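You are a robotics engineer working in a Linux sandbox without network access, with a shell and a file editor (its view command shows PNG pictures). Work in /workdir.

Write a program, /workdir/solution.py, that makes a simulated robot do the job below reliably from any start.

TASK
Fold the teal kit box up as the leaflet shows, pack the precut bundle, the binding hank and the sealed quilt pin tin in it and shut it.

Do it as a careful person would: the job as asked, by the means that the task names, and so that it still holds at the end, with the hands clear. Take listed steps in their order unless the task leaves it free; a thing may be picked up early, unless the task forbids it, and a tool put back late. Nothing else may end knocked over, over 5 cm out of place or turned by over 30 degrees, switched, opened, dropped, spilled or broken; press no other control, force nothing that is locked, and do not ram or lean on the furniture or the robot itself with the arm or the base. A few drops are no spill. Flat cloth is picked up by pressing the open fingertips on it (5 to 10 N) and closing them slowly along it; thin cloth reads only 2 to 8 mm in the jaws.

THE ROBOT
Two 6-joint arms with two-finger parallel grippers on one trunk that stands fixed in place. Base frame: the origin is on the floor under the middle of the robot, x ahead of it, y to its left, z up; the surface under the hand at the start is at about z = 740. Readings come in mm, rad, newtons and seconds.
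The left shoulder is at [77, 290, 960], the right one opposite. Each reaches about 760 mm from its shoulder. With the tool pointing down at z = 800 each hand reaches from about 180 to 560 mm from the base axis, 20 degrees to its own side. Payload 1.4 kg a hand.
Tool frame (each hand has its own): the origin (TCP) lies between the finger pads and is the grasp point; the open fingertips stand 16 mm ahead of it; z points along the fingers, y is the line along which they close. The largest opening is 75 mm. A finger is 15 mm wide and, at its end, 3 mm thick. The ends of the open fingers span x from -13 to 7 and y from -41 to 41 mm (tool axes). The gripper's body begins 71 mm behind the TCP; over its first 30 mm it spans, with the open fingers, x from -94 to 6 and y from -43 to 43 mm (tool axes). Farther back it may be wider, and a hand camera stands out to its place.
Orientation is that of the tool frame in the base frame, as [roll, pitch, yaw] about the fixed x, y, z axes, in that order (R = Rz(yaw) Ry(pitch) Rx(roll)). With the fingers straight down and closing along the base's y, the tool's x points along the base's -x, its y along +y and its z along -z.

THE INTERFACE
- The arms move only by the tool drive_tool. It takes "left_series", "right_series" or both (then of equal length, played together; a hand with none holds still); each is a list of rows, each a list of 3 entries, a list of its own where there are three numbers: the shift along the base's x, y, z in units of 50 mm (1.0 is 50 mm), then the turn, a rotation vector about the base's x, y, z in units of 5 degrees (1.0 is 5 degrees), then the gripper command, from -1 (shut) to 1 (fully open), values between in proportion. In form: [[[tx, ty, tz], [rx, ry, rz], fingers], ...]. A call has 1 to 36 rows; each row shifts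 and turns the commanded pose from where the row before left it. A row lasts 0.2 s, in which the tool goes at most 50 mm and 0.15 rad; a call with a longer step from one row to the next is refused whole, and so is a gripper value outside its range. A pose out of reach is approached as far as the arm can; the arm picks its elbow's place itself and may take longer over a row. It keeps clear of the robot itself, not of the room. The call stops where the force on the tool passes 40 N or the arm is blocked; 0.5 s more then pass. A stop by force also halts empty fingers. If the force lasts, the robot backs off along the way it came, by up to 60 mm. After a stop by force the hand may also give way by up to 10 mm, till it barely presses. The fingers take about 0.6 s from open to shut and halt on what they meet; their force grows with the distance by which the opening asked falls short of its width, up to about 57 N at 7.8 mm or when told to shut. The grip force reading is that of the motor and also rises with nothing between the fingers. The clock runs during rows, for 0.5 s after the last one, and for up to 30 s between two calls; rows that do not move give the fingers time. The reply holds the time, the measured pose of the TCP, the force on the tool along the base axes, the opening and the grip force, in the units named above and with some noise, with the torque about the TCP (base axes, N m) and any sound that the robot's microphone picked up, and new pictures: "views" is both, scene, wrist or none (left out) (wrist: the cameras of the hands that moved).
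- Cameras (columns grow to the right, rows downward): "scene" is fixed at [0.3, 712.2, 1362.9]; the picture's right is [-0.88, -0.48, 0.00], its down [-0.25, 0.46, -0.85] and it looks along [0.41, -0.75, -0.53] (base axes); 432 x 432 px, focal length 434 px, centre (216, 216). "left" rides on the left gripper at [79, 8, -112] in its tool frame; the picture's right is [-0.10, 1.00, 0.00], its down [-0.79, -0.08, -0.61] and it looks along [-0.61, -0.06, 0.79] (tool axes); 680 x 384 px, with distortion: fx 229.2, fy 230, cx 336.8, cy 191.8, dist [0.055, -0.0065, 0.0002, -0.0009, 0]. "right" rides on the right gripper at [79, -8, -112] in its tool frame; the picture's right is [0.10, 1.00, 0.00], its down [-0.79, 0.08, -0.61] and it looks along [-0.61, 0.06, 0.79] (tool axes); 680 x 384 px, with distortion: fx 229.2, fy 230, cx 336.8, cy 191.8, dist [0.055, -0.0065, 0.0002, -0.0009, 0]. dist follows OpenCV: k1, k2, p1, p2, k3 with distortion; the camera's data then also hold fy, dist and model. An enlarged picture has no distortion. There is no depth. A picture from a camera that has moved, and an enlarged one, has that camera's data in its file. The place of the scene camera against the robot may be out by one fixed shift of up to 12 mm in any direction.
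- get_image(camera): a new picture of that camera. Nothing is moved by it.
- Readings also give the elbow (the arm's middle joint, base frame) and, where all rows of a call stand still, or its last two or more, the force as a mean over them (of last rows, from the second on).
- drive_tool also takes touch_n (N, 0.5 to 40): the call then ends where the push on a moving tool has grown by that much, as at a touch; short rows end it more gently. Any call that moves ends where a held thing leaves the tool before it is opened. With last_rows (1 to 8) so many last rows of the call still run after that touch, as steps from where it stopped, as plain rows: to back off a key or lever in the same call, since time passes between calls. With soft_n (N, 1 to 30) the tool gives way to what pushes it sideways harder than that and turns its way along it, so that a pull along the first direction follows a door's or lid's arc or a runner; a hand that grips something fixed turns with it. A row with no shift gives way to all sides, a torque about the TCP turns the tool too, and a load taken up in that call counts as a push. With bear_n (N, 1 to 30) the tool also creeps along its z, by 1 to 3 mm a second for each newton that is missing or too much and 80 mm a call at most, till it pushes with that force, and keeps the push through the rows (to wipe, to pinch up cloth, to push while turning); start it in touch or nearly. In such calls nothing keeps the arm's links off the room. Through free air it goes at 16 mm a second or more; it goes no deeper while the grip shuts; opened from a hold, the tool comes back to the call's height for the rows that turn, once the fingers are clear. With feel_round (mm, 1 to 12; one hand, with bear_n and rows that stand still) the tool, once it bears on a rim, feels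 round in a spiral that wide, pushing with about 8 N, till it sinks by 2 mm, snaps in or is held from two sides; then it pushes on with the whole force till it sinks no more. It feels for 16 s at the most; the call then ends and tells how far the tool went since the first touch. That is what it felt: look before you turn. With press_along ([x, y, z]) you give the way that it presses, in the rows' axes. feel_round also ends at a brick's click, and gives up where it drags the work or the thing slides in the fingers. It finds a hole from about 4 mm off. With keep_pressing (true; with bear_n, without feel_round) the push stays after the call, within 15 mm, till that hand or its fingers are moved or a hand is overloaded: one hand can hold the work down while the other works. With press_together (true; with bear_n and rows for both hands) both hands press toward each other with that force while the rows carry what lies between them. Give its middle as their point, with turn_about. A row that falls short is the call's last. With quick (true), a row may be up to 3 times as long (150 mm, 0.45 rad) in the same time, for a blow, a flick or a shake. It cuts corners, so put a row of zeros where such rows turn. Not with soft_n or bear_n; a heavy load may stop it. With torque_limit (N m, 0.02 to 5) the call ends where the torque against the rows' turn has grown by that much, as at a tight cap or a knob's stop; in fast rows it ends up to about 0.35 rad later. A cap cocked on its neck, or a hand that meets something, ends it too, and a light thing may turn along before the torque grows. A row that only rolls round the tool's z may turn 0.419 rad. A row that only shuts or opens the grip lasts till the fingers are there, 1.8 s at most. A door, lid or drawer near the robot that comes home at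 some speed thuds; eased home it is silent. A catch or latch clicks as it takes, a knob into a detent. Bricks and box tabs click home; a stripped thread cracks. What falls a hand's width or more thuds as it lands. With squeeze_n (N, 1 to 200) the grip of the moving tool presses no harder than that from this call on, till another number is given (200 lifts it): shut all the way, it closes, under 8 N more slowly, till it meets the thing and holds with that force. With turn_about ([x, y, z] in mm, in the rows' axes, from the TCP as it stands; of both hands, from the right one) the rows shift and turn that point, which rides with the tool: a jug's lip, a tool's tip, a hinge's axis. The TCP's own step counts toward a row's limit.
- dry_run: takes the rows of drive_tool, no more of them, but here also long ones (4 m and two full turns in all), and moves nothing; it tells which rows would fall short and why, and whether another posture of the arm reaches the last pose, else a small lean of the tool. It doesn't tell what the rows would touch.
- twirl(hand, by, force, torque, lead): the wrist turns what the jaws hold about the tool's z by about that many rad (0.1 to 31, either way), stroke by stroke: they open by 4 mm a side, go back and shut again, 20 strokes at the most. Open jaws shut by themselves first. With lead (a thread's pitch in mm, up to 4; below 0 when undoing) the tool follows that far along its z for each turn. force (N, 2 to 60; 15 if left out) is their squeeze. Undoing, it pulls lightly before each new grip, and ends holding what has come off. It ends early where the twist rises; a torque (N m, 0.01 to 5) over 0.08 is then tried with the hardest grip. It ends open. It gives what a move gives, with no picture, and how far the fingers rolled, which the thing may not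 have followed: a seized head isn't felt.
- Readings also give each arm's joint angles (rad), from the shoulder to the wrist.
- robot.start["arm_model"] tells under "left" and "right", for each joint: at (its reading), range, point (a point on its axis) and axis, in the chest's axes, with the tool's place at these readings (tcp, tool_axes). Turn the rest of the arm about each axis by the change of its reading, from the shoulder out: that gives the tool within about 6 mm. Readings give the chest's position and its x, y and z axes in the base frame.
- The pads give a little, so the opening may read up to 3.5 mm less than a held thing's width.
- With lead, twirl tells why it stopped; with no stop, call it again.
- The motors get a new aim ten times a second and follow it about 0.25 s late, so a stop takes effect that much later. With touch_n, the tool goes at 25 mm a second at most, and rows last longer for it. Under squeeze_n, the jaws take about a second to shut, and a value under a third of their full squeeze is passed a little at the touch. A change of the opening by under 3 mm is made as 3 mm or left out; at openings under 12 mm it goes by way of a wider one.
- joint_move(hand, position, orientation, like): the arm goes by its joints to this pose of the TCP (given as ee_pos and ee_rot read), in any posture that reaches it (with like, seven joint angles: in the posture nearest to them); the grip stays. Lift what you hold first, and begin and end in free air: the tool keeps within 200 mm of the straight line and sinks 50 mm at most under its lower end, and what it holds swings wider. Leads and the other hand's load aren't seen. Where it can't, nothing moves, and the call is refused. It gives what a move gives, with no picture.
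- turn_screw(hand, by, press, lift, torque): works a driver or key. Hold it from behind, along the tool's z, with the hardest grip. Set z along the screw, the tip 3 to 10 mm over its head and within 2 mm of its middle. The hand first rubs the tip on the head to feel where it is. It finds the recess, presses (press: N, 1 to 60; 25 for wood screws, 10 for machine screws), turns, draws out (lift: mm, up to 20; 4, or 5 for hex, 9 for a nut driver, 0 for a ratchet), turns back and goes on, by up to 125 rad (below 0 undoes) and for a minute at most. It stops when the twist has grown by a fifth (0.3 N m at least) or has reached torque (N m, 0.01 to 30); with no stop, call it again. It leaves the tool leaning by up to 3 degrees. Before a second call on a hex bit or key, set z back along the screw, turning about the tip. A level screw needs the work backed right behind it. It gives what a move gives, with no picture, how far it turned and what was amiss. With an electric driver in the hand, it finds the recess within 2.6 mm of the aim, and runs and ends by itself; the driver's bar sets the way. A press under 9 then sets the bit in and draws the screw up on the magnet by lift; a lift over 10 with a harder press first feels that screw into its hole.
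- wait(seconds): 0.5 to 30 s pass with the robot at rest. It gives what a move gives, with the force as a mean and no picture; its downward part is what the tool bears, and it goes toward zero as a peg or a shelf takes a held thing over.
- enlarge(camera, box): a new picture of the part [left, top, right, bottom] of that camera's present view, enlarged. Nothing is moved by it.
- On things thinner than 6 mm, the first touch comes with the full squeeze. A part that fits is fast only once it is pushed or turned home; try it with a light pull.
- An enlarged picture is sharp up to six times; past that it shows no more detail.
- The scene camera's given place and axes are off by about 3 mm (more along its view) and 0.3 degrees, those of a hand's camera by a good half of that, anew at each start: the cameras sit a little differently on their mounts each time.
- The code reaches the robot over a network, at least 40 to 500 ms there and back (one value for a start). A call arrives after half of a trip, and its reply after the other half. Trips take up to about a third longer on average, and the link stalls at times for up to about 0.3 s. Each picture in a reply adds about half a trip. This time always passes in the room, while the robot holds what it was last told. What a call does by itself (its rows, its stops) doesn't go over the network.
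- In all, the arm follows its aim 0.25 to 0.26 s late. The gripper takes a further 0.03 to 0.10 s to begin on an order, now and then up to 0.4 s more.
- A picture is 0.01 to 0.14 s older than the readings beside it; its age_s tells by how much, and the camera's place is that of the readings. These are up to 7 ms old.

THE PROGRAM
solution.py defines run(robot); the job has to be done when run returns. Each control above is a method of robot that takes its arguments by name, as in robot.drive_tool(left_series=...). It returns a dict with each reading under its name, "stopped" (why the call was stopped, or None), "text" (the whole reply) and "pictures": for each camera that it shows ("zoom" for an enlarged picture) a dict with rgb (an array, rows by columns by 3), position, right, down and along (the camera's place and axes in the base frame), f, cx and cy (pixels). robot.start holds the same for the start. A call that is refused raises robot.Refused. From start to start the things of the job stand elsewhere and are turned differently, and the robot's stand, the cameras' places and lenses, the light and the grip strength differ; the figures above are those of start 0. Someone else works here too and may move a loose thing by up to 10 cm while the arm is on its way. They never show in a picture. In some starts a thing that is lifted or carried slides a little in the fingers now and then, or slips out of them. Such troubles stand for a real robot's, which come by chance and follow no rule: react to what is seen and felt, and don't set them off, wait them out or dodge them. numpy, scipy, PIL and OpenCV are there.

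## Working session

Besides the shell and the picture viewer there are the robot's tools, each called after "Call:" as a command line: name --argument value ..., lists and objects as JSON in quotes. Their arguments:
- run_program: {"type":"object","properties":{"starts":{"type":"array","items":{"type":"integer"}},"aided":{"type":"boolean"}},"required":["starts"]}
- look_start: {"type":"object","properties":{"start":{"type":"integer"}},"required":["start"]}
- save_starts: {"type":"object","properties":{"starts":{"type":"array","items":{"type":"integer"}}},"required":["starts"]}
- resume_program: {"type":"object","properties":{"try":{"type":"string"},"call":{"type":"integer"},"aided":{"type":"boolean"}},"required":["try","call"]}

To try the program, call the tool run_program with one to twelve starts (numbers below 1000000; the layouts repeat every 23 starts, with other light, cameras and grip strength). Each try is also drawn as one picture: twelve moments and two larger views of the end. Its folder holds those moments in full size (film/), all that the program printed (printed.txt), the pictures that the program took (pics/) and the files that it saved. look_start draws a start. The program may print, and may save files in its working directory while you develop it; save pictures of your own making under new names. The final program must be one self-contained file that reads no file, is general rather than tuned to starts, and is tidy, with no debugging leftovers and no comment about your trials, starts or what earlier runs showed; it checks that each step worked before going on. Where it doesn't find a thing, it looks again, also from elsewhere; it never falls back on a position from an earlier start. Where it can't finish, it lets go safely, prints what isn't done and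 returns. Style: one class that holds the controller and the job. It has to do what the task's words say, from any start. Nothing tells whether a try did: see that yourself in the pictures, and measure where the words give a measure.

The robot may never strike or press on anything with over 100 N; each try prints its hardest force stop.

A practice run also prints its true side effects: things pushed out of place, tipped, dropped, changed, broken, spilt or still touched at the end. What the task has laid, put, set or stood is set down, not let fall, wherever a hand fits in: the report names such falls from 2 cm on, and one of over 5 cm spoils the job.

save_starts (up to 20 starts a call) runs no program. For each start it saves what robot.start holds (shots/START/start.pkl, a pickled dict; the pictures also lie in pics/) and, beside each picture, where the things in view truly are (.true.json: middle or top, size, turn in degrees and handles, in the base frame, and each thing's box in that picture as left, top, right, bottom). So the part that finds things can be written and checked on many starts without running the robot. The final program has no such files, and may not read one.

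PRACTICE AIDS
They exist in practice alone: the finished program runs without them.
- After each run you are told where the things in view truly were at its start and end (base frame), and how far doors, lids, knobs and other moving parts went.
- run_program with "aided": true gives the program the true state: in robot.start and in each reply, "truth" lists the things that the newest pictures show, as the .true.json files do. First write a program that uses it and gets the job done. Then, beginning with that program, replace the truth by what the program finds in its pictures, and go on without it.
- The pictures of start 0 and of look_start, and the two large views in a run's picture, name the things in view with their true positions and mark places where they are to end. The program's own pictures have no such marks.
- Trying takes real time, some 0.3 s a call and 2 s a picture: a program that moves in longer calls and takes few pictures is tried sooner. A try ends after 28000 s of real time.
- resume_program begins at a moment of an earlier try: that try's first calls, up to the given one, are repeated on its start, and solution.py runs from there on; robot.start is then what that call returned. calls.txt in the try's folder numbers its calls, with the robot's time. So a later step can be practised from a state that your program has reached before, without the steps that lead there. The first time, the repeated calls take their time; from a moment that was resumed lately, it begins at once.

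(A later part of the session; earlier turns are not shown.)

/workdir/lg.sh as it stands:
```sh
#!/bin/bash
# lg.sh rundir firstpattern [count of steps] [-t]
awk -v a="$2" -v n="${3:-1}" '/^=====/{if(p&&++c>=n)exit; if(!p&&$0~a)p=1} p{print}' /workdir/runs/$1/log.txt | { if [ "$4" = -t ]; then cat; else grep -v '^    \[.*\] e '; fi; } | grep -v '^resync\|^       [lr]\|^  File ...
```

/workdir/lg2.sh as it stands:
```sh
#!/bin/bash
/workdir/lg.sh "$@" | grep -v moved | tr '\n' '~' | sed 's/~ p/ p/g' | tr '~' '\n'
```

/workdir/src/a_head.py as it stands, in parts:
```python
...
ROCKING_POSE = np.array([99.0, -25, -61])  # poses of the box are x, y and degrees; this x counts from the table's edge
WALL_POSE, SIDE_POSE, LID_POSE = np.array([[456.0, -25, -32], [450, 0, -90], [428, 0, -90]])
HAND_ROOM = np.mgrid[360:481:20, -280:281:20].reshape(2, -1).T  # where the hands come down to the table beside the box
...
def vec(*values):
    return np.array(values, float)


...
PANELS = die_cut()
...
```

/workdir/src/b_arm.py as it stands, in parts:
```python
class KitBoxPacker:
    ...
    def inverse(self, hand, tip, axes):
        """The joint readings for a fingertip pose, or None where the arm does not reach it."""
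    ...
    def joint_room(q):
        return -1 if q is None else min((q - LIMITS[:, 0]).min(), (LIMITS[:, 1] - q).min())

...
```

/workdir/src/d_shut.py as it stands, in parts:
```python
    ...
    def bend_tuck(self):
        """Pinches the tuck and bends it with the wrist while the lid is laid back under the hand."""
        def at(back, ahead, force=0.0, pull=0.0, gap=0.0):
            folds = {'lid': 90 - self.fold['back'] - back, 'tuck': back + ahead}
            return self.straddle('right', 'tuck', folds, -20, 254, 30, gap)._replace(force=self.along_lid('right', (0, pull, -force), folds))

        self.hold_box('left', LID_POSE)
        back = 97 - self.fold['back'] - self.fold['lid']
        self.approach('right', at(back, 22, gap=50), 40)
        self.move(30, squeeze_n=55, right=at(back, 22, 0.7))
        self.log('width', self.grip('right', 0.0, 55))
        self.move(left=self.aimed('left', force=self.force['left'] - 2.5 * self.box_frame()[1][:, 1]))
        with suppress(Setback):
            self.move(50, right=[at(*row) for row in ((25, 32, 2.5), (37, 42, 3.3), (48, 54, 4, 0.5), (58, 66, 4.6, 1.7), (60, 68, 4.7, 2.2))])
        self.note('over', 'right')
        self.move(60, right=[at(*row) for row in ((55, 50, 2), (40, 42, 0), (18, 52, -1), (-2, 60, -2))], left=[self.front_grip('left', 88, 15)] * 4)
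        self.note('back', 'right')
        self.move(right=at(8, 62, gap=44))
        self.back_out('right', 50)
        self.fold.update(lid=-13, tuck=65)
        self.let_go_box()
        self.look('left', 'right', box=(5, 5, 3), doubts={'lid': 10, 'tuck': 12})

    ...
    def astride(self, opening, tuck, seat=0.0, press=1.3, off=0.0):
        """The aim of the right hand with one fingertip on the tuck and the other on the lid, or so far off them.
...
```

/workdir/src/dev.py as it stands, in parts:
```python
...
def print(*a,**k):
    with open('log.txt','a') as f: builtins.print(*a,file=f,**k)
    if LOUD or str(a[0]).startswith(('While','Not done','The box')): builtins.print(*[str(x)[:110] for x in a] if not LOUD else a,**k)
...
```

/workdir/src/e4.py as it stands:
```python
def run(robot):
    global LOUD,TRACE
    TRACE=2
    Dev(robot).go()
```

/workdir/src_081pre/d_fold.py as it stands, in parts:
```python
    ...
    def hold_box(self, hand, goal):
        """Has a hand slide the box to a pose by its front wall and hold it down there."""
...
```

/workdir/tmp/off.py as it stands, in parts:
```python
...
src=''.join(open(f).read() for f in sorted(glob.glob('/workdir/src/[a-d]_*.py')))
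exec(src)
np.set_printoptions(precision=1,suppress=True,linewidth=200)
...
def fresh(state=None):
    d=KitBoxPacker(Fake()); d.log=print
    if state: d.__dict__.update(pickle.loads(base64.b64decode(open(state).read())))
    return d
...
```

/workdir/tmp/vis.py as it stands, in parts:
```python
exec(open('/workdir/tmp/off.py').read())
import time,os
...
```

Call:
resume_program --try "080_start17" --call 714 --aided true

```text
start 17: the program ran to its end; ended at 1399 s after 53 calls; force stops 0; side effects: none; picture: runs/083_start17/film.png
truly, at the start (base frame, mm): teal kit box middle [351.0, 81.0, 741.0], turned -112.0 degrees; precut bundle middle [540.0, -211.0, 749.0], turned -17.0 degrees; teal kit box inside top [354.0, 79.0, 743.0], turned -112.0 degrees; binding hank middle [369.0, 431.0, 748.0], turned 140.0 degrees; sealed quilt pin tin middle [334.0, -304.0, 748.0], turned -49.0 degrees; teal kit box right inner wall middle [280.0, -97.0, 741.0], turned to 0.0 degrees (shut 90.0, open 0.0); teal kit box right wall top middle [291.0, -68.0, 741.0], turned to 0.0 degrees (shut 90.0, open 0.0); teal kit box right outer wall middle [303.0, -38.0, 741.0], turned to -0.0 degrees (shut 90.0, open 0.0); teal kit box right back ear middle [386.0, -64.0, 741.0], turned to 0.0 degrees (shut 90.0, open 0.0); teal kit box front wall middle [269.0, 113.0, 741.0], turned to 0.0 degrees (shut 90.0, open 0.0); teal kit box left front ear middle [315.0, 225.0, 741.0], turned to -0.0 degrees (shut 90.0, open 0.0); teal kit box right front ear middle [225.0, 0.0, 741.0], turned to -0.0 degrees (shut 90.0, open 0.0); teal kit box left outer wall middle [398.0, 199.0, 741.0], turned to -0.0 degrees (shut 90.0, open 0.0); teal kit box right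 lid wing middle [474.0, -85.0, 741.0], turned to 0.0 degrees (shut 90.0, open 0.0); teal kit box left wall top middle [410.0, 229.0, 741.0], turned to 0.0 degrees (shut 90.0, open 0.0); teal kit box back wall middle [433.0, 48.0, 741.0], turned to -0.0 degrees (shut 90.0, open 0.0)
truly, at the end (base frame, mm): teal kit box middle [432.0, 16.0, 741.0], turned -89.0 degrees; precut bundle middle [441.0, -16.0, 752.0], turned -89.0 degrees; teal kit box inside top [436.0, 16.0, 743.0], turned -89.0 degrees; binding hank middle [439.0, 60.0, 751.0], turned 92.0 degrees; sealed quilt pin tin middle [449.0, -15.0, 769.0], turned 21.0 degrees; teal kit box right lid wing middle [485.0, -69.0, 862.0], turned to 92.7 degrees (shut 90.0, open 0.0); teal kit box right wall top middle [433.0, -79.0, 800.0], turned to 78.2 degrees (shut 90.0, open 0.0); teal kit box tuck flap middle [498.0, 17.0, 926.0], turned to 66.3 degrees (shut 90.0, open 0.0); teal kit box right inner wall middle [433.0, -75.0, 772.0], turned to 101.0 degrees (shut 90.0, open 0.0); teal kit box right front ear middle [399.0, -80.0, 770.0], turned to 89.5 degrees (shut 90.0, open 0.0); teal kit box right outer wall middle [433.0, -82.0, 771.0], turned to 89.6 degrees (shut 90.0, open 0.0); teal kit box lid middle [504.0, 17.0, 855.0], turned to -15.6 degrees (shut 90.0, open 0.0); teal kit box front wall middle [372.0, 15.0, 770.0], turned to 88.1 degrees (shut 90.0, open 0.0); teal kit box back wall middle [490.0, 17.0, 771.0], turned to 91.3 degrees (shut 90.0, open 0.0); teal kit box left lid wing middle [482.0, 103.0, 862.0], turned to 93.0 degrees (shut 90.0, open 0.0); teal kit box left wall top middle [431.0, 111.0, 800.0], turned to 80.2 degrees (shut 90.0, open 0.0)
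truly, parts that move: teal kit box right inner wall turns from 90 (shut) to 0 (open) degrees: 0 at the start, 0 to 101 on the way, 101 at the end; teal kit box right wall top turns from 90 (shut) to 0 (open) degrees: 0 at the start, 0 to 78.3 on the way, 78.2 at the end; teal kit box right outer wall turns from 90 (shut) to 0 (open) degrees: -0 at the start, -0 to 89.6 on the way, 89.6 at the end; teal kit box right back ear turns from 90 (shut) to 0 (open) degrees: 0 at the start, 0 to 89.5 on the way, 89.5 at the end; teal kit box front wall turns from 90 (shut) to 0 (open) degrees: 0 at the start, 0 to 88.1 on the way, 88.1 at the end; teal kit box left front ear turns from 90 (shut) to 0 (open) degrees: -0 at the start, -0 to 89.5 on the way, 89.5 at the end; teal kit box right front ear turns from 90 (shut) to 0 (open) degrees: -0 at the start, -0 to 89.5 on the way, 89.5 at the end; teal kit box left outer wall turns from 90 (shut) to 0 (open) degrees: -0 at the start, -0 to 89.6 on the way, 89.6 at the end
While trying to shut the lid: the right hand does not reach [529. -23. 935.].
While trying to shut the lid: the right hand does not reach [529. -22. 934.].
While trying to shut the lid: the right hand does not reach [530. -22. 933.].
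sl@751 sl@766
```

```bash
cd /workdir; ./lg2.sh 083_start17 'shut the lid' 3 -t
```

```text
===== shut the lid @739 t=1304 p156
While trying to shut the lid: the right hand does not reach [529 -23 935].
 at reach:266 < travel:538 < approach:573 < lower_lid:1416 < shut_lid:1427
 seen 486 527 [1.5 1.3 0.2 0.4 1 1.5 0.8 8.9 9 0.8 0.8 8.9 9 9 9 0.8 0.6 8.7 9 ] []
look p158 [433.5 15 -89.8] [1.5 -1 -0.8] lt=90/80 rt=102/78 ri=76/101
===== shut the lid @751 t=1335 p158
While trying to shut the lid: the right hand does not reach [529 -22 934].
 at reach:266 < travel:538 < approach:573 < lower_lid:1416 < shut_lid:1427
 seen 262 341 [1.5 1.4 0.3 0.7 1.4 2.4 1.5 9 9 9 0.9 8.5 9 9 9 0.9 0.8 8.6 9 ] []
 seen 767 905 [1 1 0.2 0.3 1.2 2.1 1 9 9 3.3 0.6 7.8 9 8.9 9 0.6 0.6 8.4 9 ] []
look p162 [433.7 14.3 -89.8] [1.7 -1.7 -0.8] lw=100/93 lt=101/80 rt=96/78 ri=78/101
===== shut the lid @766 t=1379 p162
While trying to shut the lid: the right hand does not reach [530 -22 933].
 at reach:266 < travel:538 < approach:573 < lower_lid:1416 < shut_lid:1427
```

```bash
cd /workdir; cat > tmp/w4.py <<'E'
src0=open('/workdir/tmp/off.py').read()
for L,K in ((35,18),(40,18),(40,24),(43,24),(40,30)):
  exec(src0.replace("exec(src)",f"exec(src.replace('36 + 35 * high, 18 * high','36 + {L} * high, {K} * high'))"))
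  d=fresh(); d.table_edge=330; d.fold.update({n:90 for n in PANELS if n!='base'},lid=-13,tuck=66); out=[]
  for box in ((440,0,-90),(440,18,-84),(428,0,-90),(428,0,-96),(415,0,-96)):
    d.box=vec(*box); row=[]
    for o in (110,104,90,75,60):
        a=d.astride(o,66,off=14*(o>100)); row.append(round(min(float(d.joint_room(d.inverse('right',a.tip-w*a.axes[:,2],a.axes))) for w in (0,30*(o>100))),2))
    out.append(row)
  print(L,K,out)
E
python3 tmp/w4.py
```

```text
35 18 [[-1.0, -1.0, 0.14, 0.35, 0.6], [-1.0, -1.0, -1.0, -1.0, 0.43], [-1.0, -1.0, 0.29, 0.47, 0.64], [-1.0, 0.15, 0.48, 0.59, 0.78], [-1.0, 0.31, 0.49, 0.6, 0.78]]
40 18 [[-1.0, -1.0, 0.39, 0.46, 0.63], [-1.0, -1.0, -1.0, 0.14, 0.46], [-1.0, 0.1, 0.43, 0.54, 0.68], [0.24, 0.41, 0.47, 0.57, 0.76], [0.38, 0.41, 0.47, 0.57, 0.77]]
40 24 [[-1.0, -1.0, 0.47, 0.53, 0.67], [-1.0, -1.0, 0.14, 0.26, 0.5], [-1.0, 0.19, 0.51, 0.58, 0.71], [0.25, 0.52, 0.56, 0.62, 0.78], [0.39, 0.52, 0.56, 0.62, 0.79]]
43 24 [[-1.0, 0.27, 0.5, 0.56, 0.69], [-1.0, -1.0, 0.3, 0.33, 0.52], [0.05, 0.4, 0.5, 0.57, 0.73], [0.45, 0.52, 0.56, 0.61, 0.77], [0.49, 0.53, 0.56, 0.61, 0.78]]
40 30 [[-1.0, 0.08, 0.53, 0.59, 0.7], [-1.0, -1.0, 0.25, 0.35, 0.53], [-1.0, 0.24, 0.6, 0.63, 0.74], [0.24, 0.52, 0.65, 0.67, 0.8], [0.38, 0.63, 0.65, 0.67, 0.81]]
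```

```bash
cd /workdir; python3 - <<'E'
p='src/d_shut.py'; s=open(p).read()
s=s.replace('36 + 35 * high, 18 * high','36 + 41 * high, 24 * high').replace("        self.hold_box('left', LID_POSE)\n        back = 97","        self.hold_box('left', TUCK_POSE)\n        back = 97")
open(p,'w').write(s)
p='src/a_head.py'; s=open(p).read()
s=s.replace("WALL_POSE, SIDE_POSE, LID_POSE = np.array([[456.0, -25, -32], [450, 0, -90], [428, 0, -90]])","WALL_POSE, SIDE_POSE, LID_POSE, TUCK_POSE = np.array([[456.0, -25, -32], [450, 0, -90], [428, 0, -90], [411, -10, -97]])")
open(p,'w').write(s)
E
./mk.sh src/e4.py runs/080_start17/state_714.txt
```

```text
(no output)
```

Call:
resume_program --try "080_start17" --call 714 --aided true

```text
start 17: the program ran to its end; ended at 1575 s after 217 calls; force stops 0; side effects: none; picture: runs/084_start17/film.png
truly, at the start (base frame, mm): teal kit box middle [351.0, 81.0, 741.0], turned -112.0 degrees; precut bundle middle [540.0, -211.0, 749.0], turned -17.0 degrees; teal kit box inside top [354.0, 79.0, 743.0], turned -112.0 degrees; binding hank middle [369.0, 431.0, 748.0], turned 140.0 degrees; sealed quilt pin tin middle [334.0, -304.0, 748.0], turned -49.0 degrees; teal kit box right inner wall middle [280.0, -97.0, 741.0], turned to 0.0 degrees (shut 90.0, open 0.0); teal kit box right wall top middle [291.0, -68.0, 741.0], turned to 0.0 degrees (shut 90.0, open 0.0); teal kit box right outer wall middle [303.0, -38.0, 741.0], turned to -0.0 degrees (shut 90.0, open 0.0); teal kit box right back ear middle [386.0, -64.0, 741.0], turned to 0.0 degrees (shut 90.0, open 0.0); teal kit box front wall middle [269.0, 113.0, 741.0], turned to 0.0 degrees (shut 90.0, open 0.0); teal kit box left front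 ear middle [315.0, 225.0, 741.0], turned to -0.0 degrees (shut 90.0, open 0.0); teal kit box right front ear middle [225.0, 0.0, 741.0], turned to -0.0 degrees (shut 90.0, open 0.0); teal kit box left outer wall middle [398.0, 199.0, 741.0], turned to -0.0 degrees (shut 90.0, open 0.0); teal kit box right lid wing middle [474.0, -85.0, 741.0], turned to 0.0 degrees (shut 90.0, open 0.0); teal kit box left wall top middle [410.0, 229.0, 741.0], turned to 0.0 degrees (shut 90.0, open 0.0); teal kit box back wall middle [433.0, 48.0, 741.0], turned to -0.0 degrees (shut 90.0, open 0.0)
truly, at the end (base frame, mm): teal kit box middle [428.0, 9.0, 741.0], turned -72.0 degrees; teal kit box left wall top middle [399.0, 100.0, 800.0], turned to 80.2 degrees (shut 90.0, open 0.0); folded t-shirt middle [380.0, -495.0, 771.0], turned -89.0 degrees; teal kit box left outer wall middle [398.0, 103.0, 771.0], turned to 89.6 degrees (shut 90.0, open 0.0); folded t-shirt middle [383.0, -491.0, 750.0], turned -91.0 degrees; teal kit box left front ear middle [367.0, 90.0, 770.0], turned to 89.5 degrees (shut 90.0, open 0.0); teal kit box left inner wall middle [400.0, 97.0, 772.0], turned to 99.0 degrees (shut 90.0, open 0.0); teal kit box left lid wing middle [404.0, 92.0, 776.0], turned to 92.9 degrees (shut 90.0, open 0.0); teal kit box right front ear middle [425.0, -91.0, 770.0], turned to 89.5 degrees (shut 90.0, open 0.0); teal kit box right wall top middle [456.0, -81.0, 800.0], turned to 78.1 degrees (shut 90.0, open 0.0); teal kit box right outer wall middle [457.0, -84.0, 771.0], turned to 89.6 degrees (shut 90.0, open 0.0); teal kit box right inner wall middle [455.0, -78.0, 772.0], turned to 101.0 degrees (shut 90.0, open 0.0); teal kit box front wall middle [371.0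, -9.0, 770.0], turned to 89.2 degrees (shut 90.0, open 0.0); teal kit box lid middle [430.0, 10.0, 797.0], turned to 93.5 degrees (shut 90.0, open 0.0); teal kit box tuck flap middle [375.0, -7.0, 769.0], turned to 85.8 degrees (shut 90.0, open 0.0); teal kit box back wall middle [484.0, 28.0, 771.0], turned to 88.7 degrees (shut 90.0, open 0.0)
truly, parts that move: teal kit box right inner wall turns from 90 (shut) to 0 (open) degrees: 0 at the start, 0 to 101 on the way, 101 at the end; teal kit box right wall top turns from 90 (shut) to 0 (open) degrees: 0 at the start, 0 to 78.2 on the way, 78.1 at the end; teal kit box right outer wall turns from 90 (shut) to 0 (open) degrees: -0 at the start, -0 to 89.7 on the way, 89.6 at the end; teal kit box right back ear turns from 90 (shut) to 0 (open) degrees: 0 at the start, 0 to 0 on the way, 0 at the end; teal kit box front wall turns from 90 (shut) to 0 (open) degrees: 0 at the start, 0 to 91.4 on the way, 89.2 at the end; teal kit box left front ear turns from 90 (shut) to 0 (open) degrees: -0 at the start, -0 to 89.5 on the way, 89.5 at the end; teal kit box right front ear turns from 90 (shut) to 0 (open) degrees: -0 at the start, -0 to 89.5 on the way, 89.5 at the end; teal kit box left outer wall turns from 90 (shut) to 0 (open) degrees: -0 at the start, -0 to 89.6 on the way, 89.6 at the end
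The box is folded, packed and shut.
sl@804 sl@861
```

```bash
cd /workdir; ./lg2.sh 084_start17 'fold the tuck' 3 -t
```

```text
===== fold the tuck @714 t=1254 p151
 seen 204 232 [2.2 1.9 0.4 1.1 1.5 1.1] []
look p152 [416.8 -2.3 -95.9] [1.8 0.7 0.1] back=87/90 lid=-5/-9 lbe=84/90 lt=92/80 rw=95/93 rt=101/78 ri=81/101
width 2.0
over r p=[23 143 123] err=[3.4 2.8 -2.2] F=[0 4.3 -3 ] w=2.0 p153 [415 -3 -96] front=87 back=84 lid=-54 tuck=128 lfe=90 lbe=90 lw=93 lo=90 lt=80 li=99 rfe=90? rbe=90? rw=93 ro=90? rt=78? ri=101?
back r p=[19 38 186] err=[-1.4 -0.9 0.6] F=[0 -2 -0.1] w=2.0 p154 [416 -3 -95] back=91 lid=-1 tuck=60
 seen 359 447 [1.4 1.3 0.3 1 0.8] []
look p156 [420.9 4.5 -95.6] [3.9 -0.5 -0.6] lid=-11/-14 tuck=66/65 lw=103/93 rbe=77/90 rt=95/78 ri=76/101
===== shut the lid @738 t=1298 p156
above r p=[10 86 184] err=[-0.3 -0.2 0.8] F=[0 0 0] w=41.1 p157 [417 5 -95] lid=-14 tuck=65
roof r p=[11 72 172] err=[0.9 -0.4 -1.9] F=[0 -0.4 -1.3] w=38.2 p158 [417 5 -95] lid=-9 tuck=67
roof r p=[12 53 172] err=[1.5 0.3 -2.1] F=[0 -0.4 -2.3] w=38.2 p159 [417 5 -95] lid=1 tuck=70
roof r p=[11 34 171] err=[1.2 -0.1 0.2] F=[0 -0.2 -2.4] w=38.2 p160 [417 5 -95] lid=8 tuck=74
roof r p=[9 15 164] err=[-0.7 -1.3 -0.2] F=[0 -0.1 -2.3] w=41.3 p161 [417 5 -95] lid=15 tuck=78
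roof r p=[11 1 157] err=[0.6 1.8 1.4] F=[-0 0 -2.1] w=41.3 p162 [417 5 -95] lid=22
roof r p=[11 -13 148] err=[0.9 2.9 3.7] F=[0 0.1 -1.9] w=44.4 p163 [417 5 -95] lid=30 tuck=80
roof r p=[9 -26 135] err=[-1.3 2.9 4.3] F=[-0 0.1 -1.7] w=44.5 p164 [417 5 -95] lid=38
roof r p=[9 -36 123] err=[-1.2 3.6 6.1] F=[-0 0 -1.6] w=44.5 p165 [417 5 -95] lid=47
 seen 138 151 [2.4 1.9 0.4 1.1 1 ] []
look p166 [416.3 3.2 -95.7] [-0.7 -1.8 -0.7] lid=48/47 tuck=82/80 lw=103/93 rbe=77/90 rt=95/78 ri=76/101
stop l p=[-1 66 39] err=[-0.9 2.9 -2.6] F=[0 0 0] w=0.0 p167 [417 5 -95] 
 [10 -38 115] e [-0 2.1 3.6] F2.4+0.0 [0 0 0] [-0 62 39] p168 [414 5 -94] lid=49 tuck=84
 [10 -36 113] e [1.5 0.2 -0.1] F3.5+0.6 [-1 -1 -1] [-1 59 39] p169 [413 5 -94] lid=51 tuck=94
 [10 -34 112] e [2.9 1.1 -0.3] F4.5+0.5 [-2 -2 -1] [0 57 40] p170 [412 4 -93] tuck=106
 [10 -32 110] e [2.3 -1.3 -8.2] F5.5+0.1 [-3 -2 -1] [0 56 40] p171 [412 4 -93] lid=55 tuck=116
 [10 -30 108] e [3.5 -2.1 -8.7] F6.0+-1.4 [-1 1 2] [2 56 40] p172 [412 4 -92] lid=58 tuck=126
 [10 -30 108] e [1.3 5.7 7.5] F6.0+-2.8 [-0 3 5] [-1 58 40] p173 [413 4 -92] lid=48 tuck=127
seat r p=[11 -25 115] err=[1.5 2.4 2.1] F=[-0 2.6 -1.9] w=29.9 p174 [413 4 -92] 
 l p=[-1 58 40] err=[-0.6 -4.6 -2 ] F=[-0 -2.3 0 ] w=0.0
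 [10 -30 108] e [2.5 4.7 1.6] F6.0+0.0 [0 0 0] [-1 56 40] p175 [412 4 -91] lid=50 tuck=131
 [10 -35 98] e [5.2 3 -2.8] F6.0+-1.1 [1 -2 -2] [1 54 39] p176 [411 4 -91] lid=59
 [10 -38 88] e [5.6 2.1 -3.6] F6.0+-2.8 [1 -2 -2] [1 56 41] p177 [411 4 -91] lid=66
 [10 -41 76] e [3.2 3.9 -0.7] F6.0+-4.3 [1 -1 -1] [-0 60 41] p178 [414 5 -91] front=88 lid=72
 [10 -41 76] e [2.2 1.4 2.3] F6.0+-5.4 [2 -1 -1] [-1 61 40] p179 [414 6 -91] tuck=127
low r p=[12 -40 78] err=[0.6 2.7 3.6] F=[0 0.6 -0.2] w=30.1 p180 [414 6 -91] 
 l p=[-1 61 40] err=[-0.8 -1.9 -1.7] F=[0 -0.5 0 ] w=0.0
press r p=[4 -47 88] err=[-6.1 7.6 9.9] F=[0 0 -2] w=51.7 p181 [417 6 -91] lid=67 tuck=79
press r p=[11 -61 58] err=[0.5 -3.2 -5.4] F=[0 0 -5] w=51.9 p182 [416 5 -91] lid=84 tuck=60
press r p=[9 -60 52] err=[-1.4 -0.4 3 ] F=[0 0 -12] w=51.9 p183 [419 7 -91] front=91 lid=86 tuck=51
off r p=[25 -69 132] err=[-3.6 5.2 9.2] F=[0 0 0] w=51.7 p184 [417 7 -91] lid=51 tuck=68
 seen 286 348 [1.3 1.2 0.3 0.6] []
look p186 [418.3 3.9 -91.2] [1.3 -3.1 -0.2] front=107/91 lid=51/51 lfe=107/90 lbe=103/90 rt=85/78 ri=76/101
===== shut the lid @804 t=1378 p186
above r p=[10 -41 133] err=[-0.1 -0.1 -0.4] F=[0 0 0] w=45.6 p187 [417 7 -91] 
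roof r p=[15 -45 112] err=[5 -5.8 -6.4] F=[0 0.1 -1.7] w=45.6 p188 [417 7 -91] lid=56
roof r p=[14 -44 109] err=[4.4 -3.5 -6.4] F=[0 0 -1.6] w=45.6 p189 [417 7 -91] lid=57
 seen 139 177 [2.1 1.8 0.4 1 1.4] []
 seen 309 377 [1.6 1.4 0.3 0.8 1 ] []
look p191 [416.5 3.8 -90.9] [-0.5 -3.2 0.1] lid=56/56 tuck=71/70 lfe=111/90 lbe=97/90 lw=124/93 rt=85/78 ri=76/101
stop l p=[-1 66 37] err=[-0.6 2.6 -5.3] F=[0 0 0] w=0.0 p192 [416 7 -90] tuck=70
 [10 -39 115] e [6.5 -1.8 -4.5] F2.4+0.0 [0 0 0] [-0 62 36] p193 [414 6 -89] tuck=77
 [10 -37 113] e [3.1 0.2 -2.4] F3.5+-1.0 [-2 1 1] [-0 61 36] p194 [414 6 -89] tuck=88
 [10 -35 112] e [5.9 -4.2 -6.6] F4.5+-1.6 [-3 2 1] [0 58 35] p195 [412 5 -87] tuck=96
 [10 -33 110] e [5.6 -3.4 -8.5] F5.5+-2.1 [-5 5 5] [-0 57 35] p196 [412 4 -86] lid=60 tuck=109
 [10 -32 108] e [5.6 -4.9 -10.6] F6.0+-3.2 [-6 8 9] [-0 58 35] p197 [412 4 -86] lid=62 tuck=119
seat r p=[16 -37 97] err=[12 -13.2 -19.7] F=[-0 2.3 -1.7] w=31.3 p198 [412 4 -86] tuck=121
 l p=[-0 58 35] err=[-0 -4.9 -7.4] F=[0 -2 0] w=0.0
 [10 -32 108] e [9.5 -4 -12.9] F6.0+0.0 [0 0 0] [1 53 35] p199 [410 3 -84] 
 [10 -36 98] e [10.4 -0.1 -10.4] F6.0+-2.1 [-1 4 5] [1 55 36] p200 [412 3 -83] lid=66
 [10 -40 88] e [4.7 5 1.3] F6.0+-4.6 [-3 6 9] [-2 61 35] p201 [416 7 -83] 
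 [10 -42 76] e [2 4.6 1.5] F6.0+-5.4 [-2 6 7] [-2 65 36] p202 [420 9 -84] lid=72 tuck=118
 [10 -42 76] e [2.2 4.3 6.5] F6.0+-5.4 [-1 5 6] [-2 66 36] p203 [421 9 -83] lid=70 tuck=116
low r p=[12 -38 83] err=[3 -0.9 0.2] F=[-0 0.6 -0.2] w=31.3 p204 [421 9 -83] 
 l p=[-2 66 36] err=[-1.8 3.2 -6.3] F=[-0 -0.5 0 ] w=0.0
press r p=[7 -52 84] err=[-3.2 3.9 5.6] F=[0 0 -2] w=52.2 p205 [423 9 -83] lid=72 tuck=76
press r p=[15 -64 58] err=[4.9 -4.9 -5.4] F=[0 0 -5] w=52.4 p206 [423 9 -83] lid=85 tuck=63
press r p=[10 -60 53] err=[0.2 0.8 3.7] F=[0 0 -12] w=52.5 p207 [423 9 -83] tuck=51
off r p=[28 -71 130] err=[-2 3.7 7.4] F=[0 0 0] w=52.0 p208 [421 9 -83] lid=53 tuck=63
 seen 217 314 [1.3 1.2 0.2 0.7] []
 seen 476 559 [1 0.9 0.2 0.5] []
look p212 [422.1 6.7 -83.5] [1.1 -2.3 -0.5] lid=53/53 lfe=109/90 lbe=97/90 lw=124/93 rt=86/78 ri=76/101
```

```bash
cd /workdir && wc -l src/*.py && cat src/d_shut.py
```

```text
   185 src/a_head.py
   399 src/b_arm.py
   355 src/c_see.py
    60 src/c_tell.py
   319 src/d_fold.py
   133 src/d_shut.py
   257 src/d_work.py
    80 src/dev.py
     2 src/e1.py
     7 src/e2.py
     4 src/e3.py
     4 src/e4.py
   100 src/geo.py
   105 src/lib0.py
   145 src/lib1.py
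    35 src/model0.py
    41 src/opt.py
  2231 total

    # ---------------------------------------------------------------- shutting the box

    def straddle(self, side, name, folds, x, y, lean, gap=0.0, ahead=None):
        """An aim with a panel between the fingers, which come from one side and lean so far off the panel's y.

        The place is one on the flat blank, as for the left side; ahead sets the finger on the inner face off the panel.
        """
        axes, shift = self.panel_frames(folds)[name]
        point, tool = sided(side, vec(x, y, 1.5 if ahead is None else 1.5 + ahead - gap / 2), leaning(0, lean))
        return self.aim(axes @ point + shift, axes @ turn(0, -np.pi / 2) @ tool, gap)

    def along_lid(self, side, force, folds=None):
        """A force given in the axes of the lid, as for the left side."""
        return self.box_frame()[1] @ self.panel_frames(folds)['lid'][0] @ (vec(SIDE[side], 1, 1) * force)

    def bend_wing(self, side):
        """Pinches a wing and turns it forward with the wrist."""
        name = f'{side} wing'

        def at(angle, gap=0.0):
            return self.straddle(side, name, {name: angle}, -111, 179, 60, gap)

        self.approach(side, at(self.fold[name] + 8, 44), 45)
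        self.log('width', self.grip(side, 0.0, 55))
        self.move(50, **{side: [at(angle) for angle in np.linspace(self.fold[name] + 8, 111, 7)]})
        self.note('over', side)
        self.move(50, **{side: [at(90), at(66)]})
        self.grip(side, 30.0)
        self.back_out(side, 45)
        self.fold[name] = 60
        self.note('free')

    def crimp(self, side, rows, lean, folds=None):
        """Sweeps a bent flap over with the front finger and then pinches it flat against the lid."""
        way = [self.straddle(side, 'lid', folds, x, y, lean, gap, ahead)._replace(force=self.along_lid(side, force, folds))
               for x, y, ahead, gap, *force in rows]
        self.approach(side, way[0], 30)
        self.push_along(side, way[1:3], most=3, within=4)
        self.note('part', side)
        self.push_along(side, way[3:-1], most=3, within=4)
        self.note('swept', side)
        self.move(30, squeeze_n=25, **{side: way[-1]})
        self.log('width', self.grip(side, 0.0, 25))
        self.note('flat', side)

    def fold_wing(self, side):
        self.hold_box(OTHER[side], LID_POSE)
        if self.fold[f'{side} wing'] < 45:
            self.bend_wing(side)
        self.crimp(side, ((-124, 172, 28, 52, 0, 0, 0), (-100, 172, 28, 50, 0.8, 0, 0.2), (-87, 172, 30, 48, 2, 0, 0),
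                          (-74, 172, 30, 40, 3, 0, -0.5), (-62, 172, 27, 32, 3, 0, 0), (-62, 172, 1.5, 0, 1.2, 0, 0)), 68)
        self.move(40, **{side: self.straddle(side, 'lid', None, -72, 172, 68, 48, 32)})
        self.back_out(side, 60)
        self.fold[f'{side} wing'] = 92
        self.look(side, box=(3, 3, 2), doubts={'lid': 6, f'{side} wing': 12})

    def bend_tuck(self):
        """Pinches the tuck and bends it with the wrist while the lid is laid back under the hand."""
        def at(back, ahead, force=0.0, pull=0.0, gap=0.0):
            folds = {'lid': 90 - self.fold['back'] - back, 'tuck': back + ahead}
            return self.straddle('right', 'tuck', folds, -20, 254, 30, gap)._replace(force=self.along_lid('right', (0, pull, -force), folds))

        self.hold_box('left', TUCK_POSE)
        back = 97 - self.fold['back'] - self.fold['lid']
        self.approach('right', at(back, 22, gap=50), 40)
        self.move(30, squeeze_n=55, right=at(back, 22, 0.7))
        self.log('width', self.grip('right', 0.0, 55))
        self.move(left=self.aimed('left', force=self.force['left'] - 2.5 * self.box_frame()[1][:, 1]))
        with suppress(Setback):
            self.move(50, right=[at(*row) for row in ((25, 32, 2.5), (37, 42, 3.3), (48, 54, 4, 0.5), (58, 66, 4.6, 1.7), (60, 68, 4.7, 2.2))])
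        self.note('over', 'right')
        self.move(60, right=[at(*row) for row in ((55, 50, 2), (40, 42, 0), (18, 52, -1), (-2, 60, -2))], left=[self.front_grip('left', 88, 15)] * 4)
        self.note('back', 'right')
        self.move(right=at(8, 62, gap=44))
        self.back_out('right', 50)
        self.fold.update(lid=-13, tuck=65)
        self.let_go_box()
        self.look('left', 'right', box=(5, 5, 3), doubts={'lid': 10, 'tuck': 12})

    def opening(self):
        return 180 - self.fold['back'] - self.fold['lid']

    def astride(self, opening, tuck, seat=0.0, press=1.3, off=0.0):
        """The aim of the right hand with one fingertip on the tuck and the other on the lid, or so far off them.

        It pushes toward the lid's hinge with seat and shuts the lid with press.
        """
        folds, high = {'lid': 180 - self.fold['back'] - opening, 'tuck': tuck}, np.clip((opening - 45) / 55, 0, 1)
        front, back = (self.on_panel(name, vec(10, y, 0), folds)[0] for name, y in (('tuck', 265 - 4 * high), ('lid', 212 + 3 * high)))
        pitched, lean, skew = turn(0, np.arctan2(back[2] - front[2], back[1] - front[1])), 36 + 41 * high, 24 * high
        aim = self.aim((front + back) / 2 + pitched[:, 2] * (off + 6 * np.sin(np.radians(lean))), pitched @ leaning(180 - skew, lean))
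        return aim._replace(gap=np.linalg.norm(back - front), force=self.along_lid('left', (0, -seat, press), folds))

    def lower_lid(self):
        """Takes the roof that lid and tuck form between the fingertips and brings it down until the tuck nears the front wall."""
        start, tuck = self.opening(), self.fold['tuck']
        self.approach('right', self.astride(start, tuck, off=14), 30)
        self.note('above', 'right')
        for opening in np.linspace(start, 36, 2 + int(max(start - 36, 0) / 10)):
            more, seat, press = (np.interp(opening, (36, 75, 90, 105), row) for row in ((5, 14, 16, 8), (1, 2.2, 2.5, 1), (1.3, 0.7, 0.4, 0)))
            self.move(40, right=self.astride(opening, tuck + more, seat, press))
            self.note('roof', 'right')
        self.fold.update(lid=144 - self.fold['back'], tuck=tuck + 5)

    def shut_lid(self):
        self.let_go_box()
        self.park('left')
        self.lower_lid()
        self.look('left', box=(10, 10, 4), doubts={'lid': 5, 'tuck': 8})
        stop = self.aim(vec(0, 63, 42), turn(0, np.radians(-16)) @ leaning(0, 55))
        self.approach('left', stop._replace(tip=stop.tip + 15 * self.box_frame()[1][:, 1]), 30)
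        self.move(20, left=stop)
        self.note('stop', 'left')
        way = [self.astride(*row) for row in ((37, 82, 2.2, 0.9), (37, 92, 3.4, 0.6), (37, 102, 4.5, 0.3), (37, 112, 5.5, 0.1), (36, 121, 6, 0.1))]
        self.push_along('right', way, most=3, speed=30, stop=stop)
        self.note('seat', 'right')
        self.show('left')
        way = [self.astride(opening, 121, 6, 0.2) for opening in (36, 30, 24, 17)]
        self.push_along('right', way, most=3, speed=30, stop=stop)
        self.note('low', 'right')
        self.show('left')
        for opening, press in (17, 2), (8, 5), (-1, 12):
            pitched = turn(0, np.radians(30))
            point = self.on_panel('lid', vec(10, 211, 0), {'lid': 180 - self.fold['back'] - opening})[0]
            with suppress(Slip):
                self.move(25, right=self.aim(point + pitched @ (0, -26, 3), pitched @ leaning(180, 36), 52.0, -press * UP), left=stop)
            self.note('press', 'right')
        self.withdraw('left', (-20, 25, 30))
        self.withdraw('right', (20, -15, 70))
        self.note('off', 'right')
        self.fold.update(lid=180 - self.fold['back'], tuck=90)
        self.look('left', 'right', box=(10, 10, 4), doubts={'lid': 9})
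```

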